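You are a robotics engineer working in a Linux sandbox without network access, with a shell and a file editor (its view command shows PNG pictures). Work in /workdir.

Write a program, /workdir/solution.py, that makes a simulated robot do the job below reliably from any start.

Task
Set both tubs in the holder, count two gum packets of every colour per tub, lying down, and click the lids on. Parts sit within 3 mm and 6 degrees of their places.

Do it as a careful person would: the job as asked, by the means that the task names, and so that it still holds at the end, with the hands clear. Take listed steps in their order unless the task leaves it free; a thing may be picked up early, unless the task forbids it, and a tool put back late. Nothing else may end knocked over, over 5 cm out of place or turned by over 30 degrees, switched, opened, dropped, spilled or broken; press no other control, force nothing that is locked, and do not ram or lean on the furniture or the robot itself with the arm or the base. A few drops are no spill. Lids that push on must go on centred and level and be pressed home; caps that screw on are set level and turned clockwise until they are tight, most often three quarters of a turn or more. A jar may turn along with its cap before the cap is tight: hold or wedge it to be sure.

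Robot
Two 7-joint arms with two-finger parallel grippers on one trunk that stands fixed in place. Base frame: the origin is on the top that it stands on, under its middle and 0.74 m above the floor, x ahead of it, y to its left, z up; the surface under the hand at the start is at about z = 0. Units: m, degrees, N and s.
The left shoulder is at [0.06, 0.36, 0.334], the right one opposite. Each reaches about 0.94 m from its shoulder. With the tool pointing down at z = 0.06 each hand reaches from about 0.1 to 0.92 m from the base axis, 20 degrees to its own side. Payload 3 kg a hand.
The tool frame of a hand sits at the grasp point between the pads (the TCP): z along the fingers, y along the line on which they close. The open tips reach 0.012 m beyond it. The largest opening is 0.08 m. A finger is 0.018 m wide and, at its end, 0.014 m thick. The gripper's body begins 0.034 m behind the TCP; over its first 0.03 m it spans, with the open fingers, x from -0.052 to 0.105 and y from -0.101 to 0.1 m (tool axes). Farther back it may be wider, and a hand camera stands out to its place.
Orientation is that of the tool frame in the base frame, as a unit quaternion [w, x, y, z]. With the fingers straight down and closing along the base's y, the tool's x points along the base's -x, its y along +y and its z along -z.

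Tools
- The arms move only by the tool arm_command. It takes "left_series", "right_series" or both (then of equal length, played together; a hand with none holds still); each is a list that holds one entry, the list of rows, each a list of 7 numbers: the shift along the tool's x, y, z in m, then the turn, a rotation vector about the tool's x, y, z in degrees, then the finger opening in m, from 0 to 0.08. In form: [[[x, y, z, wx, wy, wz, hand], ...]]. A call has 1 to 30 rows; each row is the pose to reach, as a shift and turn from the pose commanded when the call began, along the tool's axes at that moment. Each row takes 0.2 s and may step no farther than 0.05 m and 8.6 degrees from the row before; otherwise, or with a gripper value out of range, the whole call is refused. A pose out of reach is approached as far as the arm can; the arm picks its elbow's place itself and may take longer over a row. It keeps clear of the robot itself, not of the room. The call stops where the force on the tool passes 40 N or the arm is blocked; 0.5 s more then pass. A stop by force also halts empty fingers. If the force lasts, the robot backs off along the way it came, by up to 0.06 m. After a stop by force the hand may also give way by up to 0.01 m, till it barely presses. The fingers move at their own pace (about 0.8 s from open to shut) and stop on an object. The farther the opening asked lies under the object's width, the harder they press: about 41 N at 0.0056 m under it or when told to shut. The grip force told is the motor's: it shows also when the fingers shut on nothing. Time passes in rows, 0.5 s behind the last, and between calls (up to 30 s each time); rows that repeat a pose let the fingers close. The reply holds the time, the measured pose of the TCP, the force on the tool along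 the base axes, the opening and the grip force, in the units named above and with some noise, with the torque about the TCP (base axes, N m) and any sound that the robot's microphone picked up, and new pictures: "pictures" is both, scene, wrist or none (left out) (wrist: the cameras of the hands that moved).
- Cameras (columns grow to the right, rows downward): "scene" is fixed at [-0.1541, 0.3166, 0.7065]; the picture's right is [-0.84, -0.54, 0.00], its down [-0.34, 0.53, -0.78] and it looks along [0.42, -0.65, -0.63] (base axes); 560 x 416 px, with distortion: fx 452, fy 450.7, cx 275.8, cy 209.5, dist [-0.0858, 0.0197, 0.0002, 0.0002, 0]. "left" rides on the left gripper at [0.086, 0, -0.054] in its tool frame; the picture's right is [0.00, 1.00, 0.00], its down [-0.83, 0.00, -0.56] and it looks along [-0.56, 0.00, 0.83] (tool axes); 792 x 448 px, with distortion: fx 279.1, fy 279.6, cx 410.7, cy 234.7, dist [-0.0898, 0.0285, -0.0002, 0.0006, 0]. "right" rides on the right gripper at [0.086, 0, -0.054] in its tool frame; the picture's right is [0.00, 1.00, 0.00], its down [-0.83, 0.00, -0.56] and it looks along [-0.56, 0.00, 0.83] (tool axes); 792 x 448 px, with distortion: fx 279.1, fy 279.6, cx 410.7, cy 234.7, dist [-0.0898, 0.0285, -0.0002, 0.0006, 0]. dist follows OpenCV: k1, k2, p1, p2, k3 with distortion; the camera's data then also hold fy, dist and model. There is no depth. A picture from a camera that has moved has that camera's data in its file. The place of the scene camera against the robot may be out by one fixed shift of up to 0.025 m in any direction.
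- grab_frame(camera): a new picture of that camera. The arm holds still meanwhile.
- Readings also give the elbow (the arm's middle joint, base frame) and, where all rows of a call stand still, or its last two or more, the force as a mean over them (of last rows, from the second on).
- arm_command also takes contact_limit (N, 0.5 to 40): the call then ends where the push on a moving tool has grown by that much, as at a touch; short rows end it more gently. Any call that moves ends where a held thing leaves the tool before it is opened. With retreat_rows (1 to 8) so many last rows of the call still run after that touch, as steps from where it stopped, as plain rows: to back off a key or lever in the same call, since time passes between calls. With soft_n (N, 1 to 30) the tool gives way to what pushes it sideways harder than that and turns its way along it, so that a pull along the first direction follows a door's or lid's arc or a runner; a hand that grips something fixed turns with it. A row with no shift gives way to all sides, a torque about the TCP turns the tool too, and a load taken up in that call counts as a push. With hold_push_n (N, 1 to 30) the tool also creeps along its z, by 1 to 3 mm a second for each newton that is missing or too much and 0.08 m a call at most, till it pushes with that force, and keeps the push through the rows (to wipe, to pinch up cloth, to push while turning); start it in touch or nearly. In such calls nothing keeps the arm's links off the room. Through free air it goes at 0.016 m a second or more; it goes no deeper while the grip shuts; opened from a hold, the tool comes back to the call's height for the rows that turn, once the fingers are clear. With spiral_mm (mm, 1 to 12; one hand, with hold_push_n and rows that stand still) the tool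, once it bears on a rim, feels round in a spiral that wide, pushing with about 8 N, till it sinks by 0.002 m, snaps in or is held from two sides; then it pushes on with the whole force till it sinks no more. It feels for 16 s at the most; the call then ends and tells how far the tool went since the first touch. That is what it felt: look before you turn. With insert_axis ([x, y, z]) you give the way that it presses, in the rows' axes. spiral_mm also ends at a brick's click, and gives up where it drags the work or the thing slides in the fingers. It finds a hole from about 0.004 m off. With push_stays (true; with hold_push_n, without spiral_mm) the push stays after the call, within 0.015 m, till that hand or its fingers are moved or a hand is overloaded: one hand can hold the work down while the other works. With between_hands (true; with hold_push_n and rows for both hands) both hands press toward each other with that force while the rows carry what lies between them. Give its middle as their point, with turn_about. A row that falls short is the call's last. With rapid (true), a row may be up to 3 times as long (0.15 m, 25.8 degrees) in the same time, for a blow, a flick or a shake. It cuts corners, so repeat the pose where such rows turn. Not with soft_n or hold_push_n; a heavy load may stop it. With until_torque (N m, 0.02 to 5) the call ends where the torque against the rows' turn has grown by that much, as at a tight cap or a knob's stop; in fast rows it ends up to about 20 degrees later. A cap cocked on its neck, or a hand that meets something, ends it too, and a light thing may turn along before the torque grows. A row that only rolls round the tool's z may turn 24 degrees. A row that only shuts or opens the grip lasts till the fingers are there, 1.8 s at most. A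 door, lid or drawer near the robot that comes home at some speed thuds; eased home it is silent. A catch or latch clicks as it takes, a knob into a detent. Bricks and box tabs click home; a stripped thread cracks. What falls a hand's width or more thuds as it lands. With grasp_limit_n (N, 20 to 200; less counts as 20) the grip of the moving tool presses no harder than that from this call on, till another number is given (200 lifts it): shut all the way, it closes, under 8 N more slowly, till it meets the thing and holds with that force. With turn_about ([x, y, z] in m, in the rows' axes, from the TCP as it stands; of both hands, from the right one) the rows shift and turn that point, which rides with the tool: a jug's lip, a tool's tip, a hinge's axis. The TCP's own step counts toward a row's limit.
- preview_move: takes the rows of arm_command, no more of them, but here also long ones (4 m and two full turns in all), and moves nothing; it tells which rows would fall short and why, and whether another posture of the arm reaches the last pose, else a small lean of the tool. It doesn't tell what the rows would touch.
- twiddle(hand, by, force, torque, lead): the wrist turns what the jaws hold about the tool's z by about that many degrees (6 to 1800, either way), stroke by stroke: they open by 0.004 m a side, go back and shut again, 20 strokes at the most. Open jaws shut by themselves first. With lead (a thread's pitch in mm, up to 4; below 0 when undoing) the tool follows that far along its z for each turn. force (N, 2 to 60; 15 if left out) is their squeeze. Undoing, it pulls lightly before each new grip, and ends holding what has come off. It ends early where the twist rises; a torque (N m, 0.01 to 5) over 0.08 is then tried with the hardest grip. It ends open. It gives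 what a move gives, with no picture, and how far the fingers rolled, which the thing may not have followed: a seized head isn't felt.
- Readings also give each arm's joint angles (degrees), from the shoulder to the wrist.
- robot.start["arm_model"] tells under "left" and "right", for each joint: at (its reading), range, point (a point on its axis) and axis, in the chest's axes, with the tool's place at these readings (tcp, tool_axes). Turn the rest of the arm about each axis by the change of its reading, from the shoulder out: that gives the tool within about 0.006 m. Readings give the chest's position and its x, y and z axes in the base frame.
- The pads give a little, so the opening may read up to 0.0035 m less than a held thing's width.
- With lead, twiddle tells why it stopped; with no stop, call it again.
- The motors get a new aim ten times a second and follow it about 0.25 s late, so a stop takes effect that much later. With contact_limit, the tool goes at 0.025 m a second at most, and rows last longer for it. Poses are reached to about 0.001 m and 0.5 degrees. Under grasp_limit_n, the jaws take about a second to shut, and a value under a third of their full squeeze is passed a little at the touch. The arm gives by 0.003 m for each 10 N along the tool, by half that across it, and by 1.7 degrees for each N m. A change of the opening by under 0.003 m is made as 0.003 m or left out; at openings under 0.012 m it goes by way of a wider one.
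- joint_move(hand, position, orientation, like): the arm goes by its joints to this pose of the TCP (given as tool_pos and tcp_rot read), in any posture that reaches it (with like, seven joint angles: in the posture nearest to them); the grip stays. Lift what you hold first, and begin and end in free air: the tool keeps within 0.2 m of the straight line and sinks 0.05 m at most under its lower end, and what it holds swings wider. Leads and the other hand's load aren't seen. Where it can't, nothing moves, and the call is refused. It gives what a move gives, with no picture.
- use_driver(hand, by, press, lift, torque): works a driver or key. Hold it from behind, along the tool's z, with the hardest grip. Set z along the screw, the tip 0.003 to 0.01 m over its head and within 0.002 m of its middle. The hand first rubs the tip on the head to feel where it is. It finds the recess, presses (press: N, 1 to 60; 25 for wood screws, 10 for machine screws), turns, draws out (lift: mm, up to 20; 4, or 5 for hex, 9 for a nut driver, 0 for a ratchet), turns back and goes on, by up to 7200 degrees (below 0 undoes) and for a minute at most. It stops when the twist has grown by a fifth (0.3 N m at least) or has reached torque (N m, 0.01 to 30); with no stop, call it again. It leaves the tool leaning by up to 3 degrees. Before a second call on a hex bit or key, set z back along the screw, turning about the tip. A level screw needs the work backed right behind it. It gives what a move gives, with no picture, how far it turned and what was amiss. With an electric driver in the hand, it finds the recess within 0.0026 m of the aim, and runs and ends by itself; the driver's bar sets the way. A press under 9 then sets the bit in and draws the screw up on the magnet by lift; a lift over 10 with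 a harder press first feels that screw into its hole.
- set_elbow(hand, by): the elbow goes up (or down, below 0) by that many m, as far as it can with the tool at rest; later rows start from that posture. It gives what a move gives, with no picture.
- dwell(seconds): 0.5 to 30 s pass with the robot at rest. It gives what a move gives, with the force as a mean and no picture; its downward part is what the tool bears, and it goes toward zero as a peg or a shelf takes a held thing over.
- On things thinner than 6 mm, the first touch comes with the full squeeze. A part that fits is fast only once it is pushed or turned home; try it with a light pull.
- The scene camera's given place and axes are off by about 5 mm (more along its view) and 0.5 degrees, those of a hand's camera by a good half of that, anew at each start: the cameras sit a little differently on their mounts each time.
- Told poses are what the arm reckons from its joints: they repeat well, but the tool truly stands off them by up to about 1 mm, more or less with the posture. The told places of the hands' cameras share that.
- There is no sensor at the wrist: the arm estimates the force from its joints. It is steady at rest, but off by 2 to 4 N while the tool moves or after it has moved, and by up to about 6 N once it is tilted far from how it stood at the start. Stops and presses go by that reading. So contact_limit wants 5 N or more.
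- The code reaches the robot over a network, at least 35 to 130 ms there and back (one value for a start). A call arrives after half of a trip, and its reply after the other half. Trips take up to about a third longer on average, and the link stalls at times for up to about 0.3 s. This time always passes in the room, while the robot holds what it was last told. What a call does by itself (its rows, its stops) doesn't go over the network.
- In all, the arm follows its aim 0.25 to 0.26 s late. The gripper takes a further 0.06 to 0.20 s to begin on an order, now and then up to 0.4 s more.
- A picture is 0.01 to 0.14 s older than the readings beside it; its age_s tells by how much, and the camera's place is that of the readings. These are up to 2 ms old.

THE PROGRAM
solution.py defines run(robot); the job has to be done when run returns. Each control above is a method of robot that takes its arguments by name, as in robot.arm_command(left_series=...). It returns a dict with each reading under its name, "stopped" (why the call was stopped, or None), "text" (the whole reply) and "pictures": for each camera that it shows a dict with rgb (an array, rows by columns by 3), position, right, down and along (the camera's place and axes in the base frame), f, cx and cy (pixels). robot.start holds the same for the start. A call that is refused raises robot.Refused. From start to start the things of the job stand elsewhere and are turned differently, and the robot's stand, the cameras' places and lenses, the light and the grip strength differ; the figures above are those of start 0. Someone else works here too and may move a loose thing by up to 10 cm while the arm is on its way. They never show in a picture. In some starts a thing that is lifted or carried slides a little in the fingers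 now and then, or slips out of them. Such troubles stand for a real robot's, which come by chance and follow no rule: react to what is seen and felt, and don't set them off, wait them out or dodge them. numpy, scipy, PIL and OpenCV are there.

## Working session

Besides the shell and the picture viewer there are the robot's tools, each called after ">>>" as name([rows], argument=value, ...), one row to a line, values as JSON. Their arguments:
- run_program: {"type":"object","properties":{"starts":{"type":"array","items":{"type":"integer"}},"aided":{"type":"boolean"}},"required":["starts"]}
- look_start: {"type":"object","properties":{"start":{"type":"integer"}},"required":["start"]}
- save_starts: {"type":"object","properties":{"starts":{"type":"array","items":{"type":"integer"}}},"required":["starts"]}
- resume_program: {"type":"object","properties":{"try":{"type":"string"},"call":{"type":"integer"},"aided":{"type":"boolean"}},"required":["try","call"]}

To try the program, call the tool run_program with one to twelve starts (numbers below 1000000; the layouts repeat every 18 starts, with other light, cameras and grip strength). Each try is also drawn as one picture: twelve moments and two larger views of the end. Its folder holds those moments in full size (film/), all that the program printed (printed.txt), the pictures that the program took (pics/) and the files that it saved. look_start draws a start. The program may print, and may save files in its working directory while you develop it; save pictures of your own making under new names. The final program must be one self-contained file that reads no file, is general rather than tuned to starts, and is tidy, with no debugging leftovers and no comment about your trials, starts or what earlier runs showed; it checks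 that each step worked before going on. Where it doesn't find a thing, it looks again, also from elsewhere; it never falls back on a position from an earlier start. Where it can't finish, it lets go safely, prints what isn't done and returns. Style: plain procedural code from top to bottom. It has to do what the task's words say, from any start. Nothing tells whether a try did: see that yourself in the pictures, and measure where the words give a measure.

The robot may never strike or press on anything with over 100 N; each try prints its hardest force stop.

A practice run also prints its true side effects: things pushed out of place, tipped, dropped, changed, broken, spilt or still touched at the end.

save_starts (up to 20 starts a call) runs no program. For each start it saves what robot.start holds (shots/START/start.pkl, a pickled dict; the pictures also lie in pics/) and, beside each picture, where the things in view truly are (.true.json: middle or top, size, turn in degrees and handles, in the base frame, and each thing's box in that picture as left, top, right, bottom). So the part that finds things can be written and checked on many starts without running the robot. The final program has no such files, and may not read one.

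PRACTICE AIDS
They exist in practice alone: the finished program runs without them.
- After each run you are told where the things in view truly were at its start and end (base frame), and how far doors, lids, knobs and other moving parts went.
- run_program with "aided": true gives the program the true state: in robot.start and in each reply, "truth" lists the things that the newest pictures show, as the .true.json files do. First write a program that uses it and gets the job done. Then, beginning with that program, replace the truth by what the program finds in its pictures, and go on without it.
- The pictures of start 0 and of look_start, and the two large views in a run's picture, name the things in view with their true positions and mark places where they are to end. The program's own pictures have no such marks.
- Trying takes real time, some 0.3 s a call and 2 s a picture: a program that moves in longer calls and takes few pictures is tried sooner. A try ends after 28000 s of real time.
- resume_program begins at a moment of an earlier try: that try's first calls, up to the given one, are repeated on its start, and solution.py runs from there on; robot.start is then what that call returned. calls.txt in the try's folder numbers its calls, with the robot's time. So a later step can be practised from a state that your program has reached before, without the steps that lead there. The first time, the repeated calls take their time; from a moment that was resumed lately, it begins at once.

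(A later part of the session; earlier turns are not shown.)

```bash
cd /workdir; dev/lg 039_start327 138 185 | cut -c1-210; dev/lg 039_start326 148 185 | cut -c1-170 | grep -v "snap\|hop"
```

```text
138 t316 hop<travel joint l [0.1348, 0.0519, 0.2004] F [-1.6, -1.7, -1.7] op 0.08 [38, -37, 46, 167, 36, 47, -174] like-off 4  
139 t317 snap<views_from l [0.135, 0.0519, 0.2004] F [-1.4, -1.6, -1.8] op 0.08 [38, -37, 46, 167, 36, 47, -174]   
140 t321 hop<travel joint l [0.472, 0.4216, 0.2205] F [-1.7, 0.4, -2.1] op 0.08 [-52, -16, 44, 149, 18, 46, -90] like-off 4  
141 t323 hop<travel joint l [0.3414, 0.7368, 0.2311] F [-0.5, 0.8, 1.2] op 0.08 [-99, -6, 45, 139, 10, 47, -50] like-off 4  
142 t326 hop<travel joint l [-0.0204, 0.8785, 0.2413] F [-2.3, 0.1, 0.6] op 0.08 [-148, 4, 49, 130, 3, 47, -10] like-off 2  
     route None 7.2s [-148.2    3.7   48.3  130.3    3.5   46.8  -10.3] [ -6.4325 -88.4894  81.3099 122.1137  84.0712  96.541    6.    ]
== made out ('tub', '(0.0008 0.1859 0.0000 y71.4)', 'up', array([ 0., -0.,  1.]), 0.94, 'err[-0.2 -0.1 0.0 mm 1.4 deg tilt 0]') 25s
===== seat_tub
== come_down ('tub', '(0.0008 0.1859 0.0000 y71.4)', ('right', (0.08, 180, 0, 0, 0.01, 0.0), 0), (11.0), 'None')
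     route None 7.2s [-148.2    3.7   48.3  130.3    3.5   46.8  -10.3] [ -8.1044 -69.6822  96.4994 123.2112  75.9984  73.8008 -19.5   ]
!!!!! Setback: the right arm has no clear way
===== seat_tub
== come_down ('tub', '(0.0008 0.1859 0.0000 y71.4)', ('right', (0.07, 180, 0, 0, 0.01, 0.0), 0), (12.0), 'None')
     route None 7.1s [-148.2    3.7   48.3  130.3    3.5   46.8  -10.3] [ -7.3237 -81.2375  91.8042 122.8122  83.5805  83.7607 -21.    ]
!!!!! Setback: the right arm has no clear way
===== seat_tub
== easing ('tub', '(0.0008 0.1859 0.0000 y71.4)', ('right', (0.026, 90, -28, 0, 0.0375, 0), 0), (11.9), '(0.2000 0.2000 0.0000 y0.0)') 3s
== come_down ('tub', '(0.0008 0.1859 0.0000 y71.4)', ('right', (0.026, 90, -28, 0, 0.0375, 0), 0), (11.9), '(0.2000 0.2000 0.0000 y0.0)')
     route 9 3.8s [-148.2    3.7   48.3  130.3    3.5   46.8  -10.3] [ -2.0917 -73.4167  99.0285 119.6528  50.4192  71.2694  88.5   ]
143 t359 hop<travel joint r [0.283, -0.774, 0.4133] F [1.9, -0.5, 0.2] op 0.08 [-78, -19, 22, 128, -18, 68, 22] like-off 3  
144 t362 hop<travel joint r [0.355, -0.5491, 0.6033] F [1.7, -1.3, -0.2] op 0.08 [-15, -42, 2, 125, -36, 90, 51] like-off 1  
145 t363 hop<travel joint r [0.3519, -0.5065, 0.6319] F [0.9, -0.7, -0.1] op 0.08 [18, -55, -14, 126, -39, 90, 67] like-off 35  
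146 t366 hop<travel joint r [0.5093, -0.3184, 0.4549] F [-0.2, 0.0, 0.2] op 0.08 [94, -58, -53, 122, -57, 102, 102] like-off 31  
147 t368 hop<travel joint r [0.2938, -0.4362, 0.6459] F [-0.4, -0.4, 0.4] op 0.08 [50, -75, -22, 121, -24, 102, 80] like-off 41  
148 t370 hop<travel joint r [-0.0127, -0.338, 0.7003] F [-1.1, -0.3, -0.6] op 0.08 [67, -85, 20, 114, -14, 116, 105] like-off 6  
149 t372 hop<travel joint r [-0.1662, -0.0571, 0.5433] F [-0.6, 1.3, -0.3] op 0.08 [47, -67, 56, 113, 6, 100, 112] like-off 20  
150 t374 hop<travel joint r [-0.0915, 0.1506, 0.2401] F [1.1, 1.0, -0.4] op 0.08 [2, -84, 83, 109, 54, 95, 88] like-off 2  
151 t376 hop<travel joint r [-0.0114, 0.1499, 0.1404] F [-0.8, 0.3, -0.6] op 0.08 [-2, -74, 99, 120, 51, 72, 88] like-off 0  
152 t377 snap<come_down r [-0.0113, 0.1499, 0.1402] F [-0.7, 0.2, -0.6] op 0.0262 [-2, -74, 99, 120, 51, 72, 88]   
     refit tub True [0.92] (0.0012 0.1862 0.0000 y69.3) moved 0.6 err[0.2 0.2 0.0 mm -0.7 deg tilt 0] 0.0s
153 t378 come_down<take r [-0.0119, 0.1509, 0.0905] F [-0.2, 0.2, 0.7] op 0.0262 [-5, -76, 104, 118, 54, 69, 91]   
154 t379 snap<come_down r [-0.0119, 0.1509, 0.0907] F [-0.2, 0.3, 0.7] op 0.0262 [-5, -76, 104, 118, 54, 69, 91]   
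     refit tub True [0.86] (0.0042 0.1860 0.0000 y70.3) moved 3.0 err[3.2 -0.0 0.0 mm 0.3 deg tilt 0] 0.0s
155 t381 take<shift r [-0.0085, 0.151, 0.0571] F [0.5, 1.2, -1.0] op 0.0262 [-6, -78, 108, 118, 57, 65, 91]   
156 t382 shut<take r [-0.0086, 0.151, 0.0571] F [0.5, 1.1, -0.8] op 0.0026 [-6, -78, 108, 118, 57, 65, 91]   
157 t383 take<shift r [-0.0086, 0.151, 0.0688] F [0.6, 1.0, -0.3] op 0.0026 [-5, -77, 107, 118, 56, 66, 90]   
158 t385 rise<take r [-0.0086, 0.1508, 0.1406] F [-0.5, 0.7, -1.2] op 0.0026 [-2, -74, 99, 119, 50, 72, 89]   
===== set_down right
     route None 1.6s [ -2.5 -73.5  99.  119.4  50.3  71.6  89. ] [ 40.7309  22.9739  29.4073 136.0639  -3.3579  -2.1716 -21.    ]
     route None 1.6s [ -2.5 -73.5  99.  119.4  50.3  71.6  89. ] [ 43.3428  22.437   28.6622 135.976    7.6265  -2.1161 -30.    ]
     route None 1.5s [ -2.5 -73.5  99.  119.4  50.3  71.6  89. ] [ 38.2328  23.6335  30.0735 135.7007 -14.346   -1.937  -12.    ]
     route None 1.6s [ -2.5 -73.5  99.  119.4  50.3  71.6  89. ] [ 46.3947  21.9603  27.4179 135.44    18.6206  -1.7602 -39.    ]
!!!!! Setback: the tub can't be brought to its place
159 t392 rise<keep_trying r [-0.0082, 0.1507, 0.1502] F [-0.5, 0.2, -1.1] op 0.0026 [-2, -73, 98, 119, 50, 72, 89]   
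===== set_down right
     route None 1.8s [ -2.3 -73.   97.9 119.4  49.5  72.4  88.9] [ 28.3544  19.2807  38.7667 145.0241  -4.592   -5.5929 -22.5   ]
     route None 1.8s [ -2.3 -73.   97.9 119.4  49.5  72.4  88.9] [ 27.5218  19.6256  37.5102 144.62   -15.4676  -5.4367 -13.5   ]
     route None 1.8s [ -2.3 -73.   97.9 119.4  49.5  72.4  88.9] [ 29.293   19.039   39.965  144.9895   6.2981  -5.58   -31.5   ]
     route None 1.7s [ -2.3 -73.   97.9 119.4  49.5  72.4  88.9] [ 30.5734  18.839   40.7794 144.5177  17.1686  -5.3954 -40.5   ]
!!!!! Setback: the tub can't be brought to its place
===== set_down right
     route None 1.7s [ -2.3 -73.   97.9 119.4  49.5  72.4  88.9] [ 26.5371  20.1333  36.5405 143.7921 -26.3027  -5.082   -4.5   ]
     route None 1.7s [ -2.3 -73.   97.9 119.4  49.5  72.4  88.9] [ 32.4484  18.6085  40.8672 143.6256  27.9965  -5.0044 -49.5   ]
     route None 1.6s [ -2.3 -73.   97.9 119.4  49.5  72.4  88.9] [ 25.0877  20.8768  36.2506 142.5695 -37.1001  -4.4542   4.5   ]
     route None 1.7s [ -2.3 -73.   97.9 119.4  49.5  72.4  88.9] [ 35.2786  18.2565  39.7811 142.3447  38.7916  -4.3223 -58.5   ]
!!!!! Setback: the tub can't be brought to its place
===== set_down right
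     route None 1.6s [ -2.3 -73.   97.9 119.4  49.5  72.4  88.9] [  24.8267   49.8862   64.9762  107.2613  -42.7269   86.1986 -160.5   ]
     route 8 2.0s [ -2.3 -73.   97.9 119.4  49.5  72.4  88.9] [  19.8937   61.6884   74.5543  105.9996  -52.755    94.3148 -154.5   ]
160 t413 hop<travel joint r [-0.0877, 0.1506, 0.2508] F [0.0, 0.7, -0.7] op 0.0026 [3, -58, 94, 112, 32, 80, 102] like-off 0  
161 t414 hop<travel joint r [-0.0881, 0.1508, 0.2506] F [0.1, 1.6, -0.8] op 0.0026 [1, -86, 80, 109, 55, 98, 87] like-off 1  
162 t417 hop<travel joint r [-0.2114, -0.0367, 0.627] F [-1.4, -0.8, 0.9] op 0.0026 [68, -46, 41, 108, 14, 86, 75] like-off 27  
163 t419 hop<travel joint r [-0.0046, -0.0872, 0.7493] F [0.0, -1.8, -0.1] op 0.0026 [79, -46, 4, 102, 22, 100, 23] like-off 2  
164 t422 hop<travel joint r [0.1398, 0.1337, 0.4784] F [0.2, 0.8, -0.3] op 0.0026 [153, -4, -66, 97, -12, 99, -40] like-off 9  
165 t425 hop<travel joint r [0.2976, 0.0516, 0.5027] F [1.1, -0.1, -0.3] op 0.0026 [60, -15, 0, 110, 0, 85, -154] like-off 0  
166 t428 hop<travel joint r [0.1627, 0.1495, 0.2998] F [1.7, -0.8, -0.3] op 0.0026 [20, 34, 73, 101, -29, 98, -168] like-off 1  
167 t430 hop<travel joint r [0.1621, 0.15, 0.1398] F [1.0, -0.2, 0.5] op 0.0026 [21, 60, 73, 106, -51, 93, -155] like-off 2  
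168 t431 set_down<unload r [0.1624, 0.1498, 0.0967] F [1.7, -0.1, -0.1] op 0.0026 [22, 62, 69, 106, -54, 90, -155]   
169 t434 lower<set_down r [0.1624, 0.1497, 0.0567] F [1.3, 0.6, 1.5] op 0.0026 [24, 65, 65, 105, -56, 86, -155]  STOP r15 touch 
170 t436 let_go<set_down r [0.1624, 0.1497, 0.0566] F [1.3, 0.3, 0.8] op 0.0224 [24, 65, 65, 105, -56, 86, -155]   
171 t437 rise<set_down r [0.1628, 0.1491, 0.14] F [1.3, -0.2, -1.3] op 0.0224 [21, 58, 72, 106, -50, 92, -156]   
===== find_again
172 t439 hop<travel joint r [0.216, 0.123, 0.1529] F [1.4, -0.2, -0.7] op 0.0224 [31, 30, 47, 114, -27, 74, -138] like-off 0  
173 t440 hop<travel joint r [0.2197, 0.1497, 0.2003] F [1.3, -0.8, 0.7] op 0.0224 [54, 8, 18, 130, -4, 42, -105] like-off 3  
174 t442 snap<views_from r [0.2197, 0.1497, 0.2001] F [0.5, -0.7, 1.1] op 0.0797 [54, 8, 18, 130, -4, 42, -105]   
175 t447 hop<travel joint r [0.18, 0.1496, 0.1994] F [0.2, 0.0, 0.3] op 0.0797 [47, 8, 30, 132, -6, 42, 81] like-off 1  
176 t448 snap<views_from r [0.1801, 0.1496, 0.1994] F [0.2, -0.3, 0.2] op 0.0797 [47, 8, 30, 132, -6, 42, 81]   
177 t455 hop<travel joint r [0.1999, 0.1696, 0.1999] F [1.0, -0.9, 0.6] op 0.0797 [56, 11, 19, 127, -5, 43, -191] like-off 4  
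178 t456 snap<views_from r [0.1999, 0.1696, 0.1999] F [0.9, -1.0, 0.6] op 0.0797 [56, 11, 19, 127, -5, 43, -191]   
179 t461 hop<travel joint r [0.2, 0.1299, 0.1999] F [0.4, 1.1, -0.5] op 0.0797 [64, 5, 10, 134, -2, 41, -15] like-off 0  
180 t462 snap<views_from r [0.1999, 0.13, 0.1998] F [0.5, 1.0, -0.5] op 0.0797 [64, 5, 10, 134, -2, 41, -15]   
181 t466 hop<travel joint r [0.2138, 0.1639, 0.1996] F [0.9, -0.9, 0.8] op 0.0797 [52, 11, 22, 127, -6, 43, -148] like-off 1  
182 t467 snap<views_from r [0.2137, 0.164, 0.1997] F [1.0, -0.9, 0.9] op 0.0797 [52, 11, 22, 127, -6, 43, -148]   
== made out ('tub', '(0.2003 0.1539 0.0000 y0.1)', 'up', array([0., 0., 1.]), 0.95, 'err[0.3 -0.1 0.0 mm 0.1 deg tilt 0]') 18s
===== seat_tub
== come_down ('tub', '(0.2003 0.1539 0.0000 y0.1)', ('right', (0.08, 180, 0, 0, 0, 0.0), 0), (0.6), 'None')
183 t490 hop<travel joint r [0.2002, 0.1538, 0.1402] F [1.4, 0.3, -0.2] op 0.0797 [60, 15, 15, 131, -7, 34, 79] like-off 0  
184 t491 snap<come_down r [0.2002, 0.1537, 0.1402] F [1.3, 0.2, -0.2] op 0.0797 [60, 15, 15, 131, -7, 34, 79]   
     refit tub True [0.97] (0.2011 0.1537 0.0000 y0.6) moved 0.8 err[1.1 -0.3 0.0 mm 0.6 deg tilt 0] 0.0s
185 t493 come_down<take r [0.2015, 0.1537, 0.0854] F [0.5, -1.1, -0.5] op 0.0797 [61, 23, 13, 130, -10, 28, 81]   
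148 t253 seat_tub<keep_trying l [0.3212, -0.0832, 0.0764] F [-1.4, 5.4, -2.2] op 0.0574 [51, 22, 8, 134, -8, 25, -25]   
149 t254 seat_tub<keep_trying l [0.3202, -0.079, 0.078] F [-1.1, 0.1, 0.2] op 0.0572 [50, 21, 9, 136, -7, 23, -26]   
150 t255 lower<seat_tub l [0.3201, -0.0791, 0.0762] F [-1.5, 0.6, 0.8] op 0.0572 [50, 21, 9, 135, -7, 23, -26]  STOP r3 touch 
151 t256 lower<seat_tub l [0.3201, -0.0791, 0.0762] F [-1.1, 0.2, 1.1] op 0.0572 [50, 21, 9, 135, -7, 23, -26]  STOP r2 touch 
!!!!! Setback: the tub does not go into its pocket
152 t258 rise<keep_trying l [0.3201, -0.0792, 0.1495] F [0.2, 0.7, -0.6] op 0.0572 [48, 11, 11, 136, -3, 33, -28]   
===== set_down left
154 t262 set_down<unload l [0.2, -0.0998, 0.0919] F [0.0, 0.6, 0.1] op 0.0572 [56, 16, 16, 141, -11, 24, -99]   
155 t264 lower<set_down l [0.1997, -0.1, 0.0686] F [-0.9, -0.4, 0.7] op 0.0572 [56, 20, 14, 140, -13, 21, -97]  STOP r10 touch 
156 t265 lower<set_down l [0.1999, -0.1002, 0.0685] F [0.1, -0.2, 0.8] op 0.0572 [56, 20, 14, 140, -13, 21, -97]  STOP r2 touch 
157 t267 let_go<set_down l [0.1999, -0.1002, 0.0685] F [-0.1, -0.1, -0.3] op 0.0783 [56, 20, 14, 140, -13, 21, -97]   
158 t268 rise<set_down l [0.2, -0.0998, 0.1396] F [-0.2, 0.1, -0.9] op 0.0783 [52, 9, 20, 141, -6, 31, -103]   
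===== find_again
== made out ('tub', '(0.1983 -0.0996 0.0000 y0.2)', 'up', array([ 0., -0.,  1.]), 0.85, 'err[0.3 0.4 0.0 mm 0.2 deg tilt 0]') 19s
===== seat_tub
== come_down ('tub', '(0.1983 -0.0996 0.0000 y0.2)', ('left', (0.08, 0, 0, 0, 0, 0.0), 0), (0.4), 'None')
     refit tub True [0.87] (0.1964 -0.0997 0.0000 y0.3) moved 1.9 err[-1.6 0.3 0.0 mm 0.3 deg tilt 0] 0.0s
171 t318 come_down<take l [0.1961, -0.0991, 0.0857] F [-0.9, 0.3, 1.3] op 0.0783 [57, 17, 15, 141, -10, 23, -100]   
     refit tub True [0.84] (0.1973 -0.0998 0.0000 y0.1) moved 0.9 err[-0.7 0.2 0.0 mm 0.1 deg tilt 0] 0.0s
173 t322 take<fetch l [0.1974, -0.1001, 0.0516] F [-0.3, 0.7, 0.2] op 0.0783 [59, 22, 12, 140, -14, 19, -96]   
174 t324 shut<take l [0.1974, -0.1, 0.0516] F [-0.4, 0.3, 0.1] op 0.0576 [59, 22, 12, 140, -14, 19, -96]   
175 t324 take<fetch l [0.1973, -0.1001, 0.0633] F [-0.2, 1.3, -0.1] op 0.0576 [58, 20, 13, 140, -14, 20, -96]   
176 t326 rise<take l [0.197, -0.1003, 0.1394] F [-1.0, 1.4, -0.2] op 0.0576 [54, 9, 19, 141, -6, 31, -102]   
178 t330 seat_tub<keep_trying l [0.3207, -0.0815, 0.1051] F [-0.1, 0.9, 0.0] op 0.0576 [54, 17, 6, 135, -3, 28, -28]   
179 t334 lower<seat_tub l [0.3206, -0.0821, 0.0598] F [0.4, 1.3, 1.9] op 0.0576 [54, 24, 5, 134, -5, 22, -27]  STOP r17 touch 
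180 t335 let_go<seat_tub l [0.3207, -0.0821, 0.0597] F [0.6, 1.5, 0.8] op 0.0796 [54, 24, 5, 134, -5, 22, -27]   
181 t337 rise<seat_tub l [0.3201, -0.0815, 0.16] F [-1.1, 0.2, -1.3] op 0.0796 [52, 10, 8, 135, -2, 35, -29]   
===== add_packet
== come_down ('green', '(0.3294 -0.2448 0.0085 y144.5)', ('left', (0.028, 180, 0, 0, 0.0, 0.0), 0), (1.5), 'None')
     refit rack True [0.74] (0.3226 -0.3227 0.0000 y54.5) moved 1.7  0.0s
     refit green True [0.84] (0.3302 -0.2448 0.0085 y144.5) moved 1.1 err[0.2 0.2 0.0 mm 0.5 deg tilt 90] 0.0s
184 t343 come_down<take l [0.3304, -0.2445, 0.0698] F [0.0, 0.4, -1.1] op 0.0285 [59, 40, 8, 100, -8, 39, 35]   
     refit green True [0.58] (0.3305 -0.2443 0.0085 y145.5) moved 0.6 err[0.5 0.7 0.0 mm 1.5 deg tilt 90] 0.0s
```

```bash
cd /workdir; sed -n 1,204p dev/plan.py; sed -n 400,480p dev/plan.py
```

```text
# ---------------------------------------------------------------- keeping clear

def things_of(*kinds):
    return [thing for thing in THINGS if thing["kind"] in kinds]


def all_but(*ignored):
    return [thing for thing in THINGS if not any(thing is other for other in ignored) and thing["pose"] is not None]


def box_of(thing):
    if thing["kind"] == "card":
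        return thing["pose"] @ frame("y", 29, (CARD_FACE[0, 0], 0, 0)) @ moved(0.073, 0, 0.152), np.array([0.075, 0.212, 0.154])
    size = np.array(MODELS[thing["kind"]]["size"])
    return thing["pose"] @ moved(z=size[2] / 2), size / 2


def lies_flat(thing):
    """Whether the thing rests on the bare table with one of its sides."""
    middle, half = box_of(thing)
    axis = abs(middle[2, :3]).argmax()
    return abs(middle[2, axis]) > 0.99 and middle[2, 3] < half[axis] + 0.005


def settle(thing):
    """Makes the pose of a thing that lies flat exact in height and tilt."""
    middle, half = box_of(thing)
    up = middle[2, :3].round()
    lean = np.degrees(np.cross(up, middle[2, :3]))
    place(thing, moved(z=half @ abs(up) - middle[2, 3]) @ middle @ nudge(np.r_[0, 0, 0, lean]) @ moved(z=-half[2]))


def obstacles(*ignored):
    return MAST_BOXES + [SIDE_WALL] + FIXED + [box_of(thing) for thing in all_but(*ignored)]


def box_gaps(middles, radii, boxes):
    """The least distance from each set of balls to the boxes."""
    least = np.ones(len(middles))
    low, high = middles.min((0, 1)), middles.max((0, 1))
    for pose, half in boxes:
        extent = abs(pose[:3, :3]) @ half + np.max(radii) + 0.05
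        if (pose[:3, 3] + extent > low).all() and (pose[:3, 3] - extent < high).all():
            beyond = abs((middles - pose[:3, 3]) @ pose[:3, :3]) - half
            distance = np.sqrt((beyond.clip(0) ** 2).sum(-1)) + beyond.max(-1).clip(None, 0)
            least = np.minimum(least, (distance - radii).min(-1))
    return least


def ball_gaps(middles, radii, others, other_radii):
    return (norm(middles[:, :, None] - others[:, None], axis=-1) - radii[:, None] - other_radii).min((1, 2))


def surface(kind):
    """Points all over a thing, in its frame."""
    length, width, height = MODELS[kind]["size"]
    return np.concatenate([grid(np.linspace(-length, length, 5) / 2, np.linspace(-width, width, 4) / 2, z).reshape(-1, 3) for z in (0, height)])


def tool_room(tools, opening, boxes, load=None):
    """How far the hand, and what it holds, keeps from the room and the arms' feet at each of these poses."""
    tools = np.array(tools)
    balls = np.concatenate([HAND_BALLS] + [(FINGER_BALLS + (0, opening / 2, 0, 0)) * (1, side, 1, 1) for side in (1, -1)])
    wider = np.where(np.arange(len(balls)) < len(HAND_BALLS), 0, 0.022)
    if load:
        points = apply(load["hold"], surface(load["thing"]["kind"]))
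        balls, wider = np.r_[balls, np.c_[points, np.zeros(len(points))]], np.r_[wider, np.full(len(points), -0.015)]
    middles, radii = balls[:, :3] @ tools[:, :3, :3].transpose(0, 2, 1) + tools[:, None, :3, 3], balls[:, 3]
    table = np.minimum((middles[..., 2] - radii)[:, :len(HAND_BALLS)].min(1), tools[:, 2] @ HEEL)
    palm = PALM @ tools[:, :3, :3].transpose(0, 2, 1) + tools[:, None, :3, 3]
    return np.minimum.reduce([box_gaps(middles, radii, boxes), ball_gaps(middles, radii + wider, FOOT_BALLS[None, :, :3], FOOT_BALLS[:, 3]),
                              ball_gaps(palm, np.zeros(len(PALM)), FOOT_TOPS[None], 0.146), table])


def arm_balls(hand, joints):
    frames = link_frames(hand, joints)
    return np.stack([frames[int(link)][:, :3] @ (x, y, z, 1) for link, x, y, z, _ in ARM_BALLS], 1)


def arm_room(hand, joints, boxes, other_joints=PARKED):
    """How far the links keep from the room and from the robot in each of these postures."""
    middles, radii = arm_balls(hand, joints), ARM_BALLS[:, 4]
    links, outer = slice(UPPER_ARM.stop, -4), slice(UPPER_ARM.stop, None)
    own = ball_gaps(middles[:, FOREARM], radii[FOREARM], middles[:, UPPER_ARM], radii[UPPER_ARM])
    other = ball_gaps(middles[:, outer], radii[outer], arm_balls(OTHER[hand], other_joints), radii)
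    room = np.minimum(box_gaps(middles[:, links], radii[links], boxes), (middles[..., 2] - radii)[:, links].min(1))
    shoulder = norm(middles[:, FOREARM.start] - ARM_FOOT[OTHER[hand]] - (0, 0, LINK_D[0]), axis=1)
    return np.minimum.reduce([own - 0.014, other - 0.014, room - 0.01, shoulder - 0.314])


def squeeze(room):
    """The cost of having only so much room."""
    return np.where(room < 0.003, np.inf, 6 * (1 - room / 0.016).clip(0) ** 2)


def strain(hand, joints):
    """The cost of each posture: near the joints' ends, with elbow or wrist swung out, or like one that could not be reached."""
    slack = np.minimum(joints - JOINT_LOW, JOINT_HIGH - joints)
    costs = (((10 - slack).clip(0) / 5) ** 2).sum(1) + ((joints[:, [0, 2, 4]] / (130, 80, 80)) ** 2).sum(1)
    twist, bend = abs(joints[:, 4]), joints[:, 5]
    costs += ((20 - bend) / 10).clip(0, 1) * ((twist - 25) / 5).clip(0) + ((abs(joints[:, 2]) - 55) / 7).clip(0, 4)
    costs[(twist > 100) | (twist > 40) & (bend < 15)] = np.inf
    for barred in ARMS[hand]["barred"]:
        costs[abs(joints - barred).max(1) < 10] = np.inf
    return costs


def next_posture(hand, tool, joints, boxes):
    """The posture that the arm can slide into from these joints on its way to a pose nearby, and its cost."""
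    options = postures(hand, tool, joints[6] + np.arange(-45, 45.1, 1.5))
    options = options[abs(options - joints).max(1) < 50]
    if len(options) == 0:
        return None, np.inf
    costs = strain(hand, options) + squeeze(arm_room(hand, options, boxes))
    best = np.argmin(costs + (((options - joints) / 30) ** 2).sum(1))
    return options[best], costs[best]


def best_posture(hand, tools, boxes):
    """The posture at the first of these poses from which the arm follows them all most easily, and its cost."""
    options = postures(hand, tools[-1])
    options = options[np.argsort(strain(hand, options))[:100]]
    if len(options) == 0:
        return None, np.inf
    costs = strain(hand, options) + squeeze(arm_room(hand, options, boxes))
    for _ in range(3):
        joints, worst = options[np.argmin(costs)], costs.min()
        costs[abs(options - joints).max(1) < 25] = np.inf
        for tool in tools[-2::-1]:
            if np.isfinite(worst):
                joints, cost = next_posture(hand, tool, joints, boxes)
                worst = max(worst, cost)
        if np.isfinite(worst):
            return joints, float(worst)
    return None, np.inf


def stopovers(hand, start, goal):
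    """Postures that may serve on the way: drawn in and raised, or near the ends with the elbow anywhere."""
    found = [np.array([[swing, lift, 0, bend, 0, 180 - lift - bend, roll]]) for swing in range(-105, 91, 15)
             for lift, bend in ((-15, 135), (-15, 110), (5, 135)) for roll in (start[6], (start[6] + goal[6]) / 2, goal[6])]
    for tool in link_frames(hand, np.array([start, (start + goal) / 2, goal]))[-1]:
        for x, z in ((0, 0.07), (0, 0.16), (0.07, 0.05), (0.12, 0.12), (-0.08, 0.1)):
            options = postures(hand, moved(x, 0, z) @ tool)
            costs = strain(hand, options)
            while len(costs) and costs.min() < 12:
                found.append(options[[np.argmin(costs)]])
                costs[abs(options - found[-1]).max(1) < 25] = np.inf
    return np.concatenate(found)


def plan_route(hand, goal):
    """Postures that lead to the goal's in clear straight moves of the joints, or None."""
    arm, boxes = ARMS[hand], obstacles()
    ends = np.array([arm["joints"], goal])
    upright = min(0.82 if arm["load"] else 0.45, *(-link_frames(hand, ends)[-1][:, 2, 2] - 0.04))

    def along(a, b):
        return np.linspace(a, b, int(abs(b - a).max() / 3) + 3)

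    def room(joints):
        tools = link_frames(hand, joints)[-1]
        return np.minimum.reduce([tool_room(tools, max(arm["opening"], 0), boxes, arm["load"]), tools[:, 2, 3] - 0.09,
                                  arm_room(hand, joints, boxes, ARMS[OTHER[hand]]["joints"]), -tools[:, 2, 2] - upright])

    def hops(a, b):
        places = link_frames(hand, along(a, b))[-1][:, :3, 3]
        stray = norm(places - np.linspace(places[0], places[-1], len(places)), axis=1).max()
        if stray < 0.13 and places[:, 2].min() > min(places[0, 2], places[-1, 2]) - 0.03:
            return [np.array([a, b])]
        return hops(a, (a + b) / 2) + hops((a + b) / 2, b)

    def clear(a, b):
        joints = along(a, b)
        needed = np.min(end_rooms - 0.002 + abs(joints[:, None] - ends).max(2) * 0.0003, 1).clip(None, 0.02)
        return (all((room(joints[part]) > needed[part]).all() for part in (slice(1, None, 5), slice(None)))
                and all(abs(move - refused).max() > 15 for move in hops(a, b) for refused in arm["refused"]))

    end_rooms = room(ends)
    if clear(*ends):
        return [move[1] for move in hops(*ends)]
    vias = stopovers(hand, *ends)
    nodes = np.r_[ends, vias[(room(vias) > 0.02) & np.isfinite(strain(hand, vias))]]
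    lengths = norm(nodes[:, None] - nodes, axis=2) + 60
    order, came_from = [(0, 0, 0, 0)], {}
    for _ in range(2500):
        while order and order[0][2] in came_from:
            heapq.heappop(order)
        if not order:
            break
        _, length, node, before = heapq.heappop(order)
        if node == 0 or clear(nodes[before], nodes[node]):
            came_from[node] = before
            for other in set(range(len(nodes))) - set(came_from):
                further = length + lengths[node, other]
                heapq.heappush(order, (further + 1.5 * lengths[other, 1] * (other != 1), further, other, node))
        if 1 in came_from:
            route, node = [], 1
            while node:
                route, node = [move[1] for move in hops(nodes[came_from[node]], nodes[node])] + route, came_from[node]
            return route
    return None
    for lie in lies:
        places, poses = {}, resting_poses(thing, [lie], thing["pose"])
        way = plan_pick(thing, turning_grips(thing["kind"]), HARD, onward)
        if way:
            return {**way, "to": places[way["hand"], way["grip"]["name"]], "slide": False}
    return None


def plan_righting(thing):
    """A way to turn a thing that has tipped over toward standing, or else to move it to where that can be done."""
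    start, lies = thing["pose"], LIES[thing["kind"]]
    now = int(np.argmax([abs(lie[2, :2]) @ abs(start[2, :2]) + lie[2, 2] * start[2, 2] for lie in lies]))
    way = plan_turning(thing, lies[:max(now, 1)])
    slid, carried = slide_places(thing)[::3] if slides(thing) else [], resting_poses(thing, [lies[now]], start)[:48]
    for pose, slide in [] if way else [(pose, True) for pose in slid] + [(pose, False) for pose in carried]:
        failed = thing.pop("failed", [])
        place(thing, pose)
        helps = plan_turning(thing, lies[:now])
        thing.update(pose=start, failed=failed)
        way = plan_shift(thing, pose, slide) if helps else None
        if way:
            break
    return way


def plan_shift(thing, pose, slide):
    """The easiest way to slide or carry the thing to this pose on the table."""
    start, boxes = thing["pose"], obstacles(thing)

    def carried(hand, grip):
        return plan_put(hand, thing, grip["hold"], on_table(pose, grip["opening"]))["cost"]

    def slid(hand, grip):
        tools = [step @ grip["tool"] for step in [start] + between(start, pose, 3)]
        tools.append(moved(z=READY) @ tools[-1])
        cost = squeeze(tool_room(tools, grip["opening"], still).min())
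        return cost + (best_posture(hand, tools[::-1], boxes)[1] if np.isfinite(cost) else 0)

    still = obstacles(thing, *[other for other in THINGS if other.get("on") is thing])
    way = plan_pick(thing, awkward_grips(thing, slide), HARD, slid if slide else carried)
    return way and {**way, "to": pose, "slide": slide}


def plan_easing(thing, goals):
    """A way to move the thing, or the rack that it stands in, so that it can then be brought to one of the goals."""
    if tipped(thing["pose"]):
        return plan_righting(thing)
    for mover in [thing["on"], thing] if thing.get("on") else [thing]:
        start, slide, tries = mover["pose"], slides(mover), 0
        if not plan_pick(mover, awkward_grips(mover, slide), HARD, lambda hand, grip: 0):
            continue
        for pose in (slide_places(mover) if slide else free_places(mover, start))[:150]:
            place(mover, pose)
            helps = plan_delivery([thing], goals, EASY - 3)
            place(mover, start)
            way = plan_shift(mover, pose, slide) if helps else None
            tries += bool(helps)
            if way:
                return way
            if tries > 12:
                break
    return None


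def plan_looks(spot, hands=HANDS):
    """Postures from which a hand's camera sees this spot, one for each side, the easiest first."""
    boxes, found = obstacles(), []
    tall = [box for box in boxes + FOOT_BOXES if corners(box)[:, 2].max() > 0.1]
    for turn in range(0, 360, 45):
        for back in (0.02, 0.1, 0.19):
            tool = frame("z", turn, (*spot[:2, 3], 0)) @ down(0.2, x=-back)
            sight = np.linspace(apply(tool, CAMERA), spot[:3, 3] + (0, 0, 0.03), 12)
            if tool_room([tool], 0.08, boxes)[0] > 0.02 and box_gaps(sight[None], 0, tall)[0] > 0.015:
                for hand in hands:
                    joints, cost = best_posture(hand, [tool], boxes)
                    cost += back * 15 + hand_change(hand) * 2 + (0.5 if turn % 180 else 0) + (1 if turn % 90 else 0)
                    found += [(cost + norm(joints - ARMS[hand]["joints"]) / 300, hand, joints, turn)] if np.isfinite(cost) else []
    best = {}
    for _, hand, joints, turn in sorted(found, key=lambda look: look[0]):
        best.setdefault(turn, (hand, joints))
    return list(best.values())
```

```bash
cd /workdir && cat dev/build.sh && dev/build.sh final && cmp solution.py sol_030.py && echo same && wc solution.py && ls
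```

```text
#!/bin/bash
cd /workdir; cat dev/head.py dev/geo.py dev/kin1.py dev/see.py dev/plan.py dev/job.py > solution.py
[ "$1" = final ] || cat dev/debug.py >> solution.py
python3 -c "import ast;ast.parse(open('solution.py').read())" && wc solution.py
 1827 11723 90421 solution.py
same
 1827 11723 90421 solution.py
cache
dev
dev_bak_014
dev_bak_016
dev_bak_018
dev_bak_021
dev_bak_022
dev_bak_023
dev_bak_024
dev_bak_025pre
dev_bak_027
dev_bak_028
pics
runs
shots
sol_030.py
solution.py
start0
v
```

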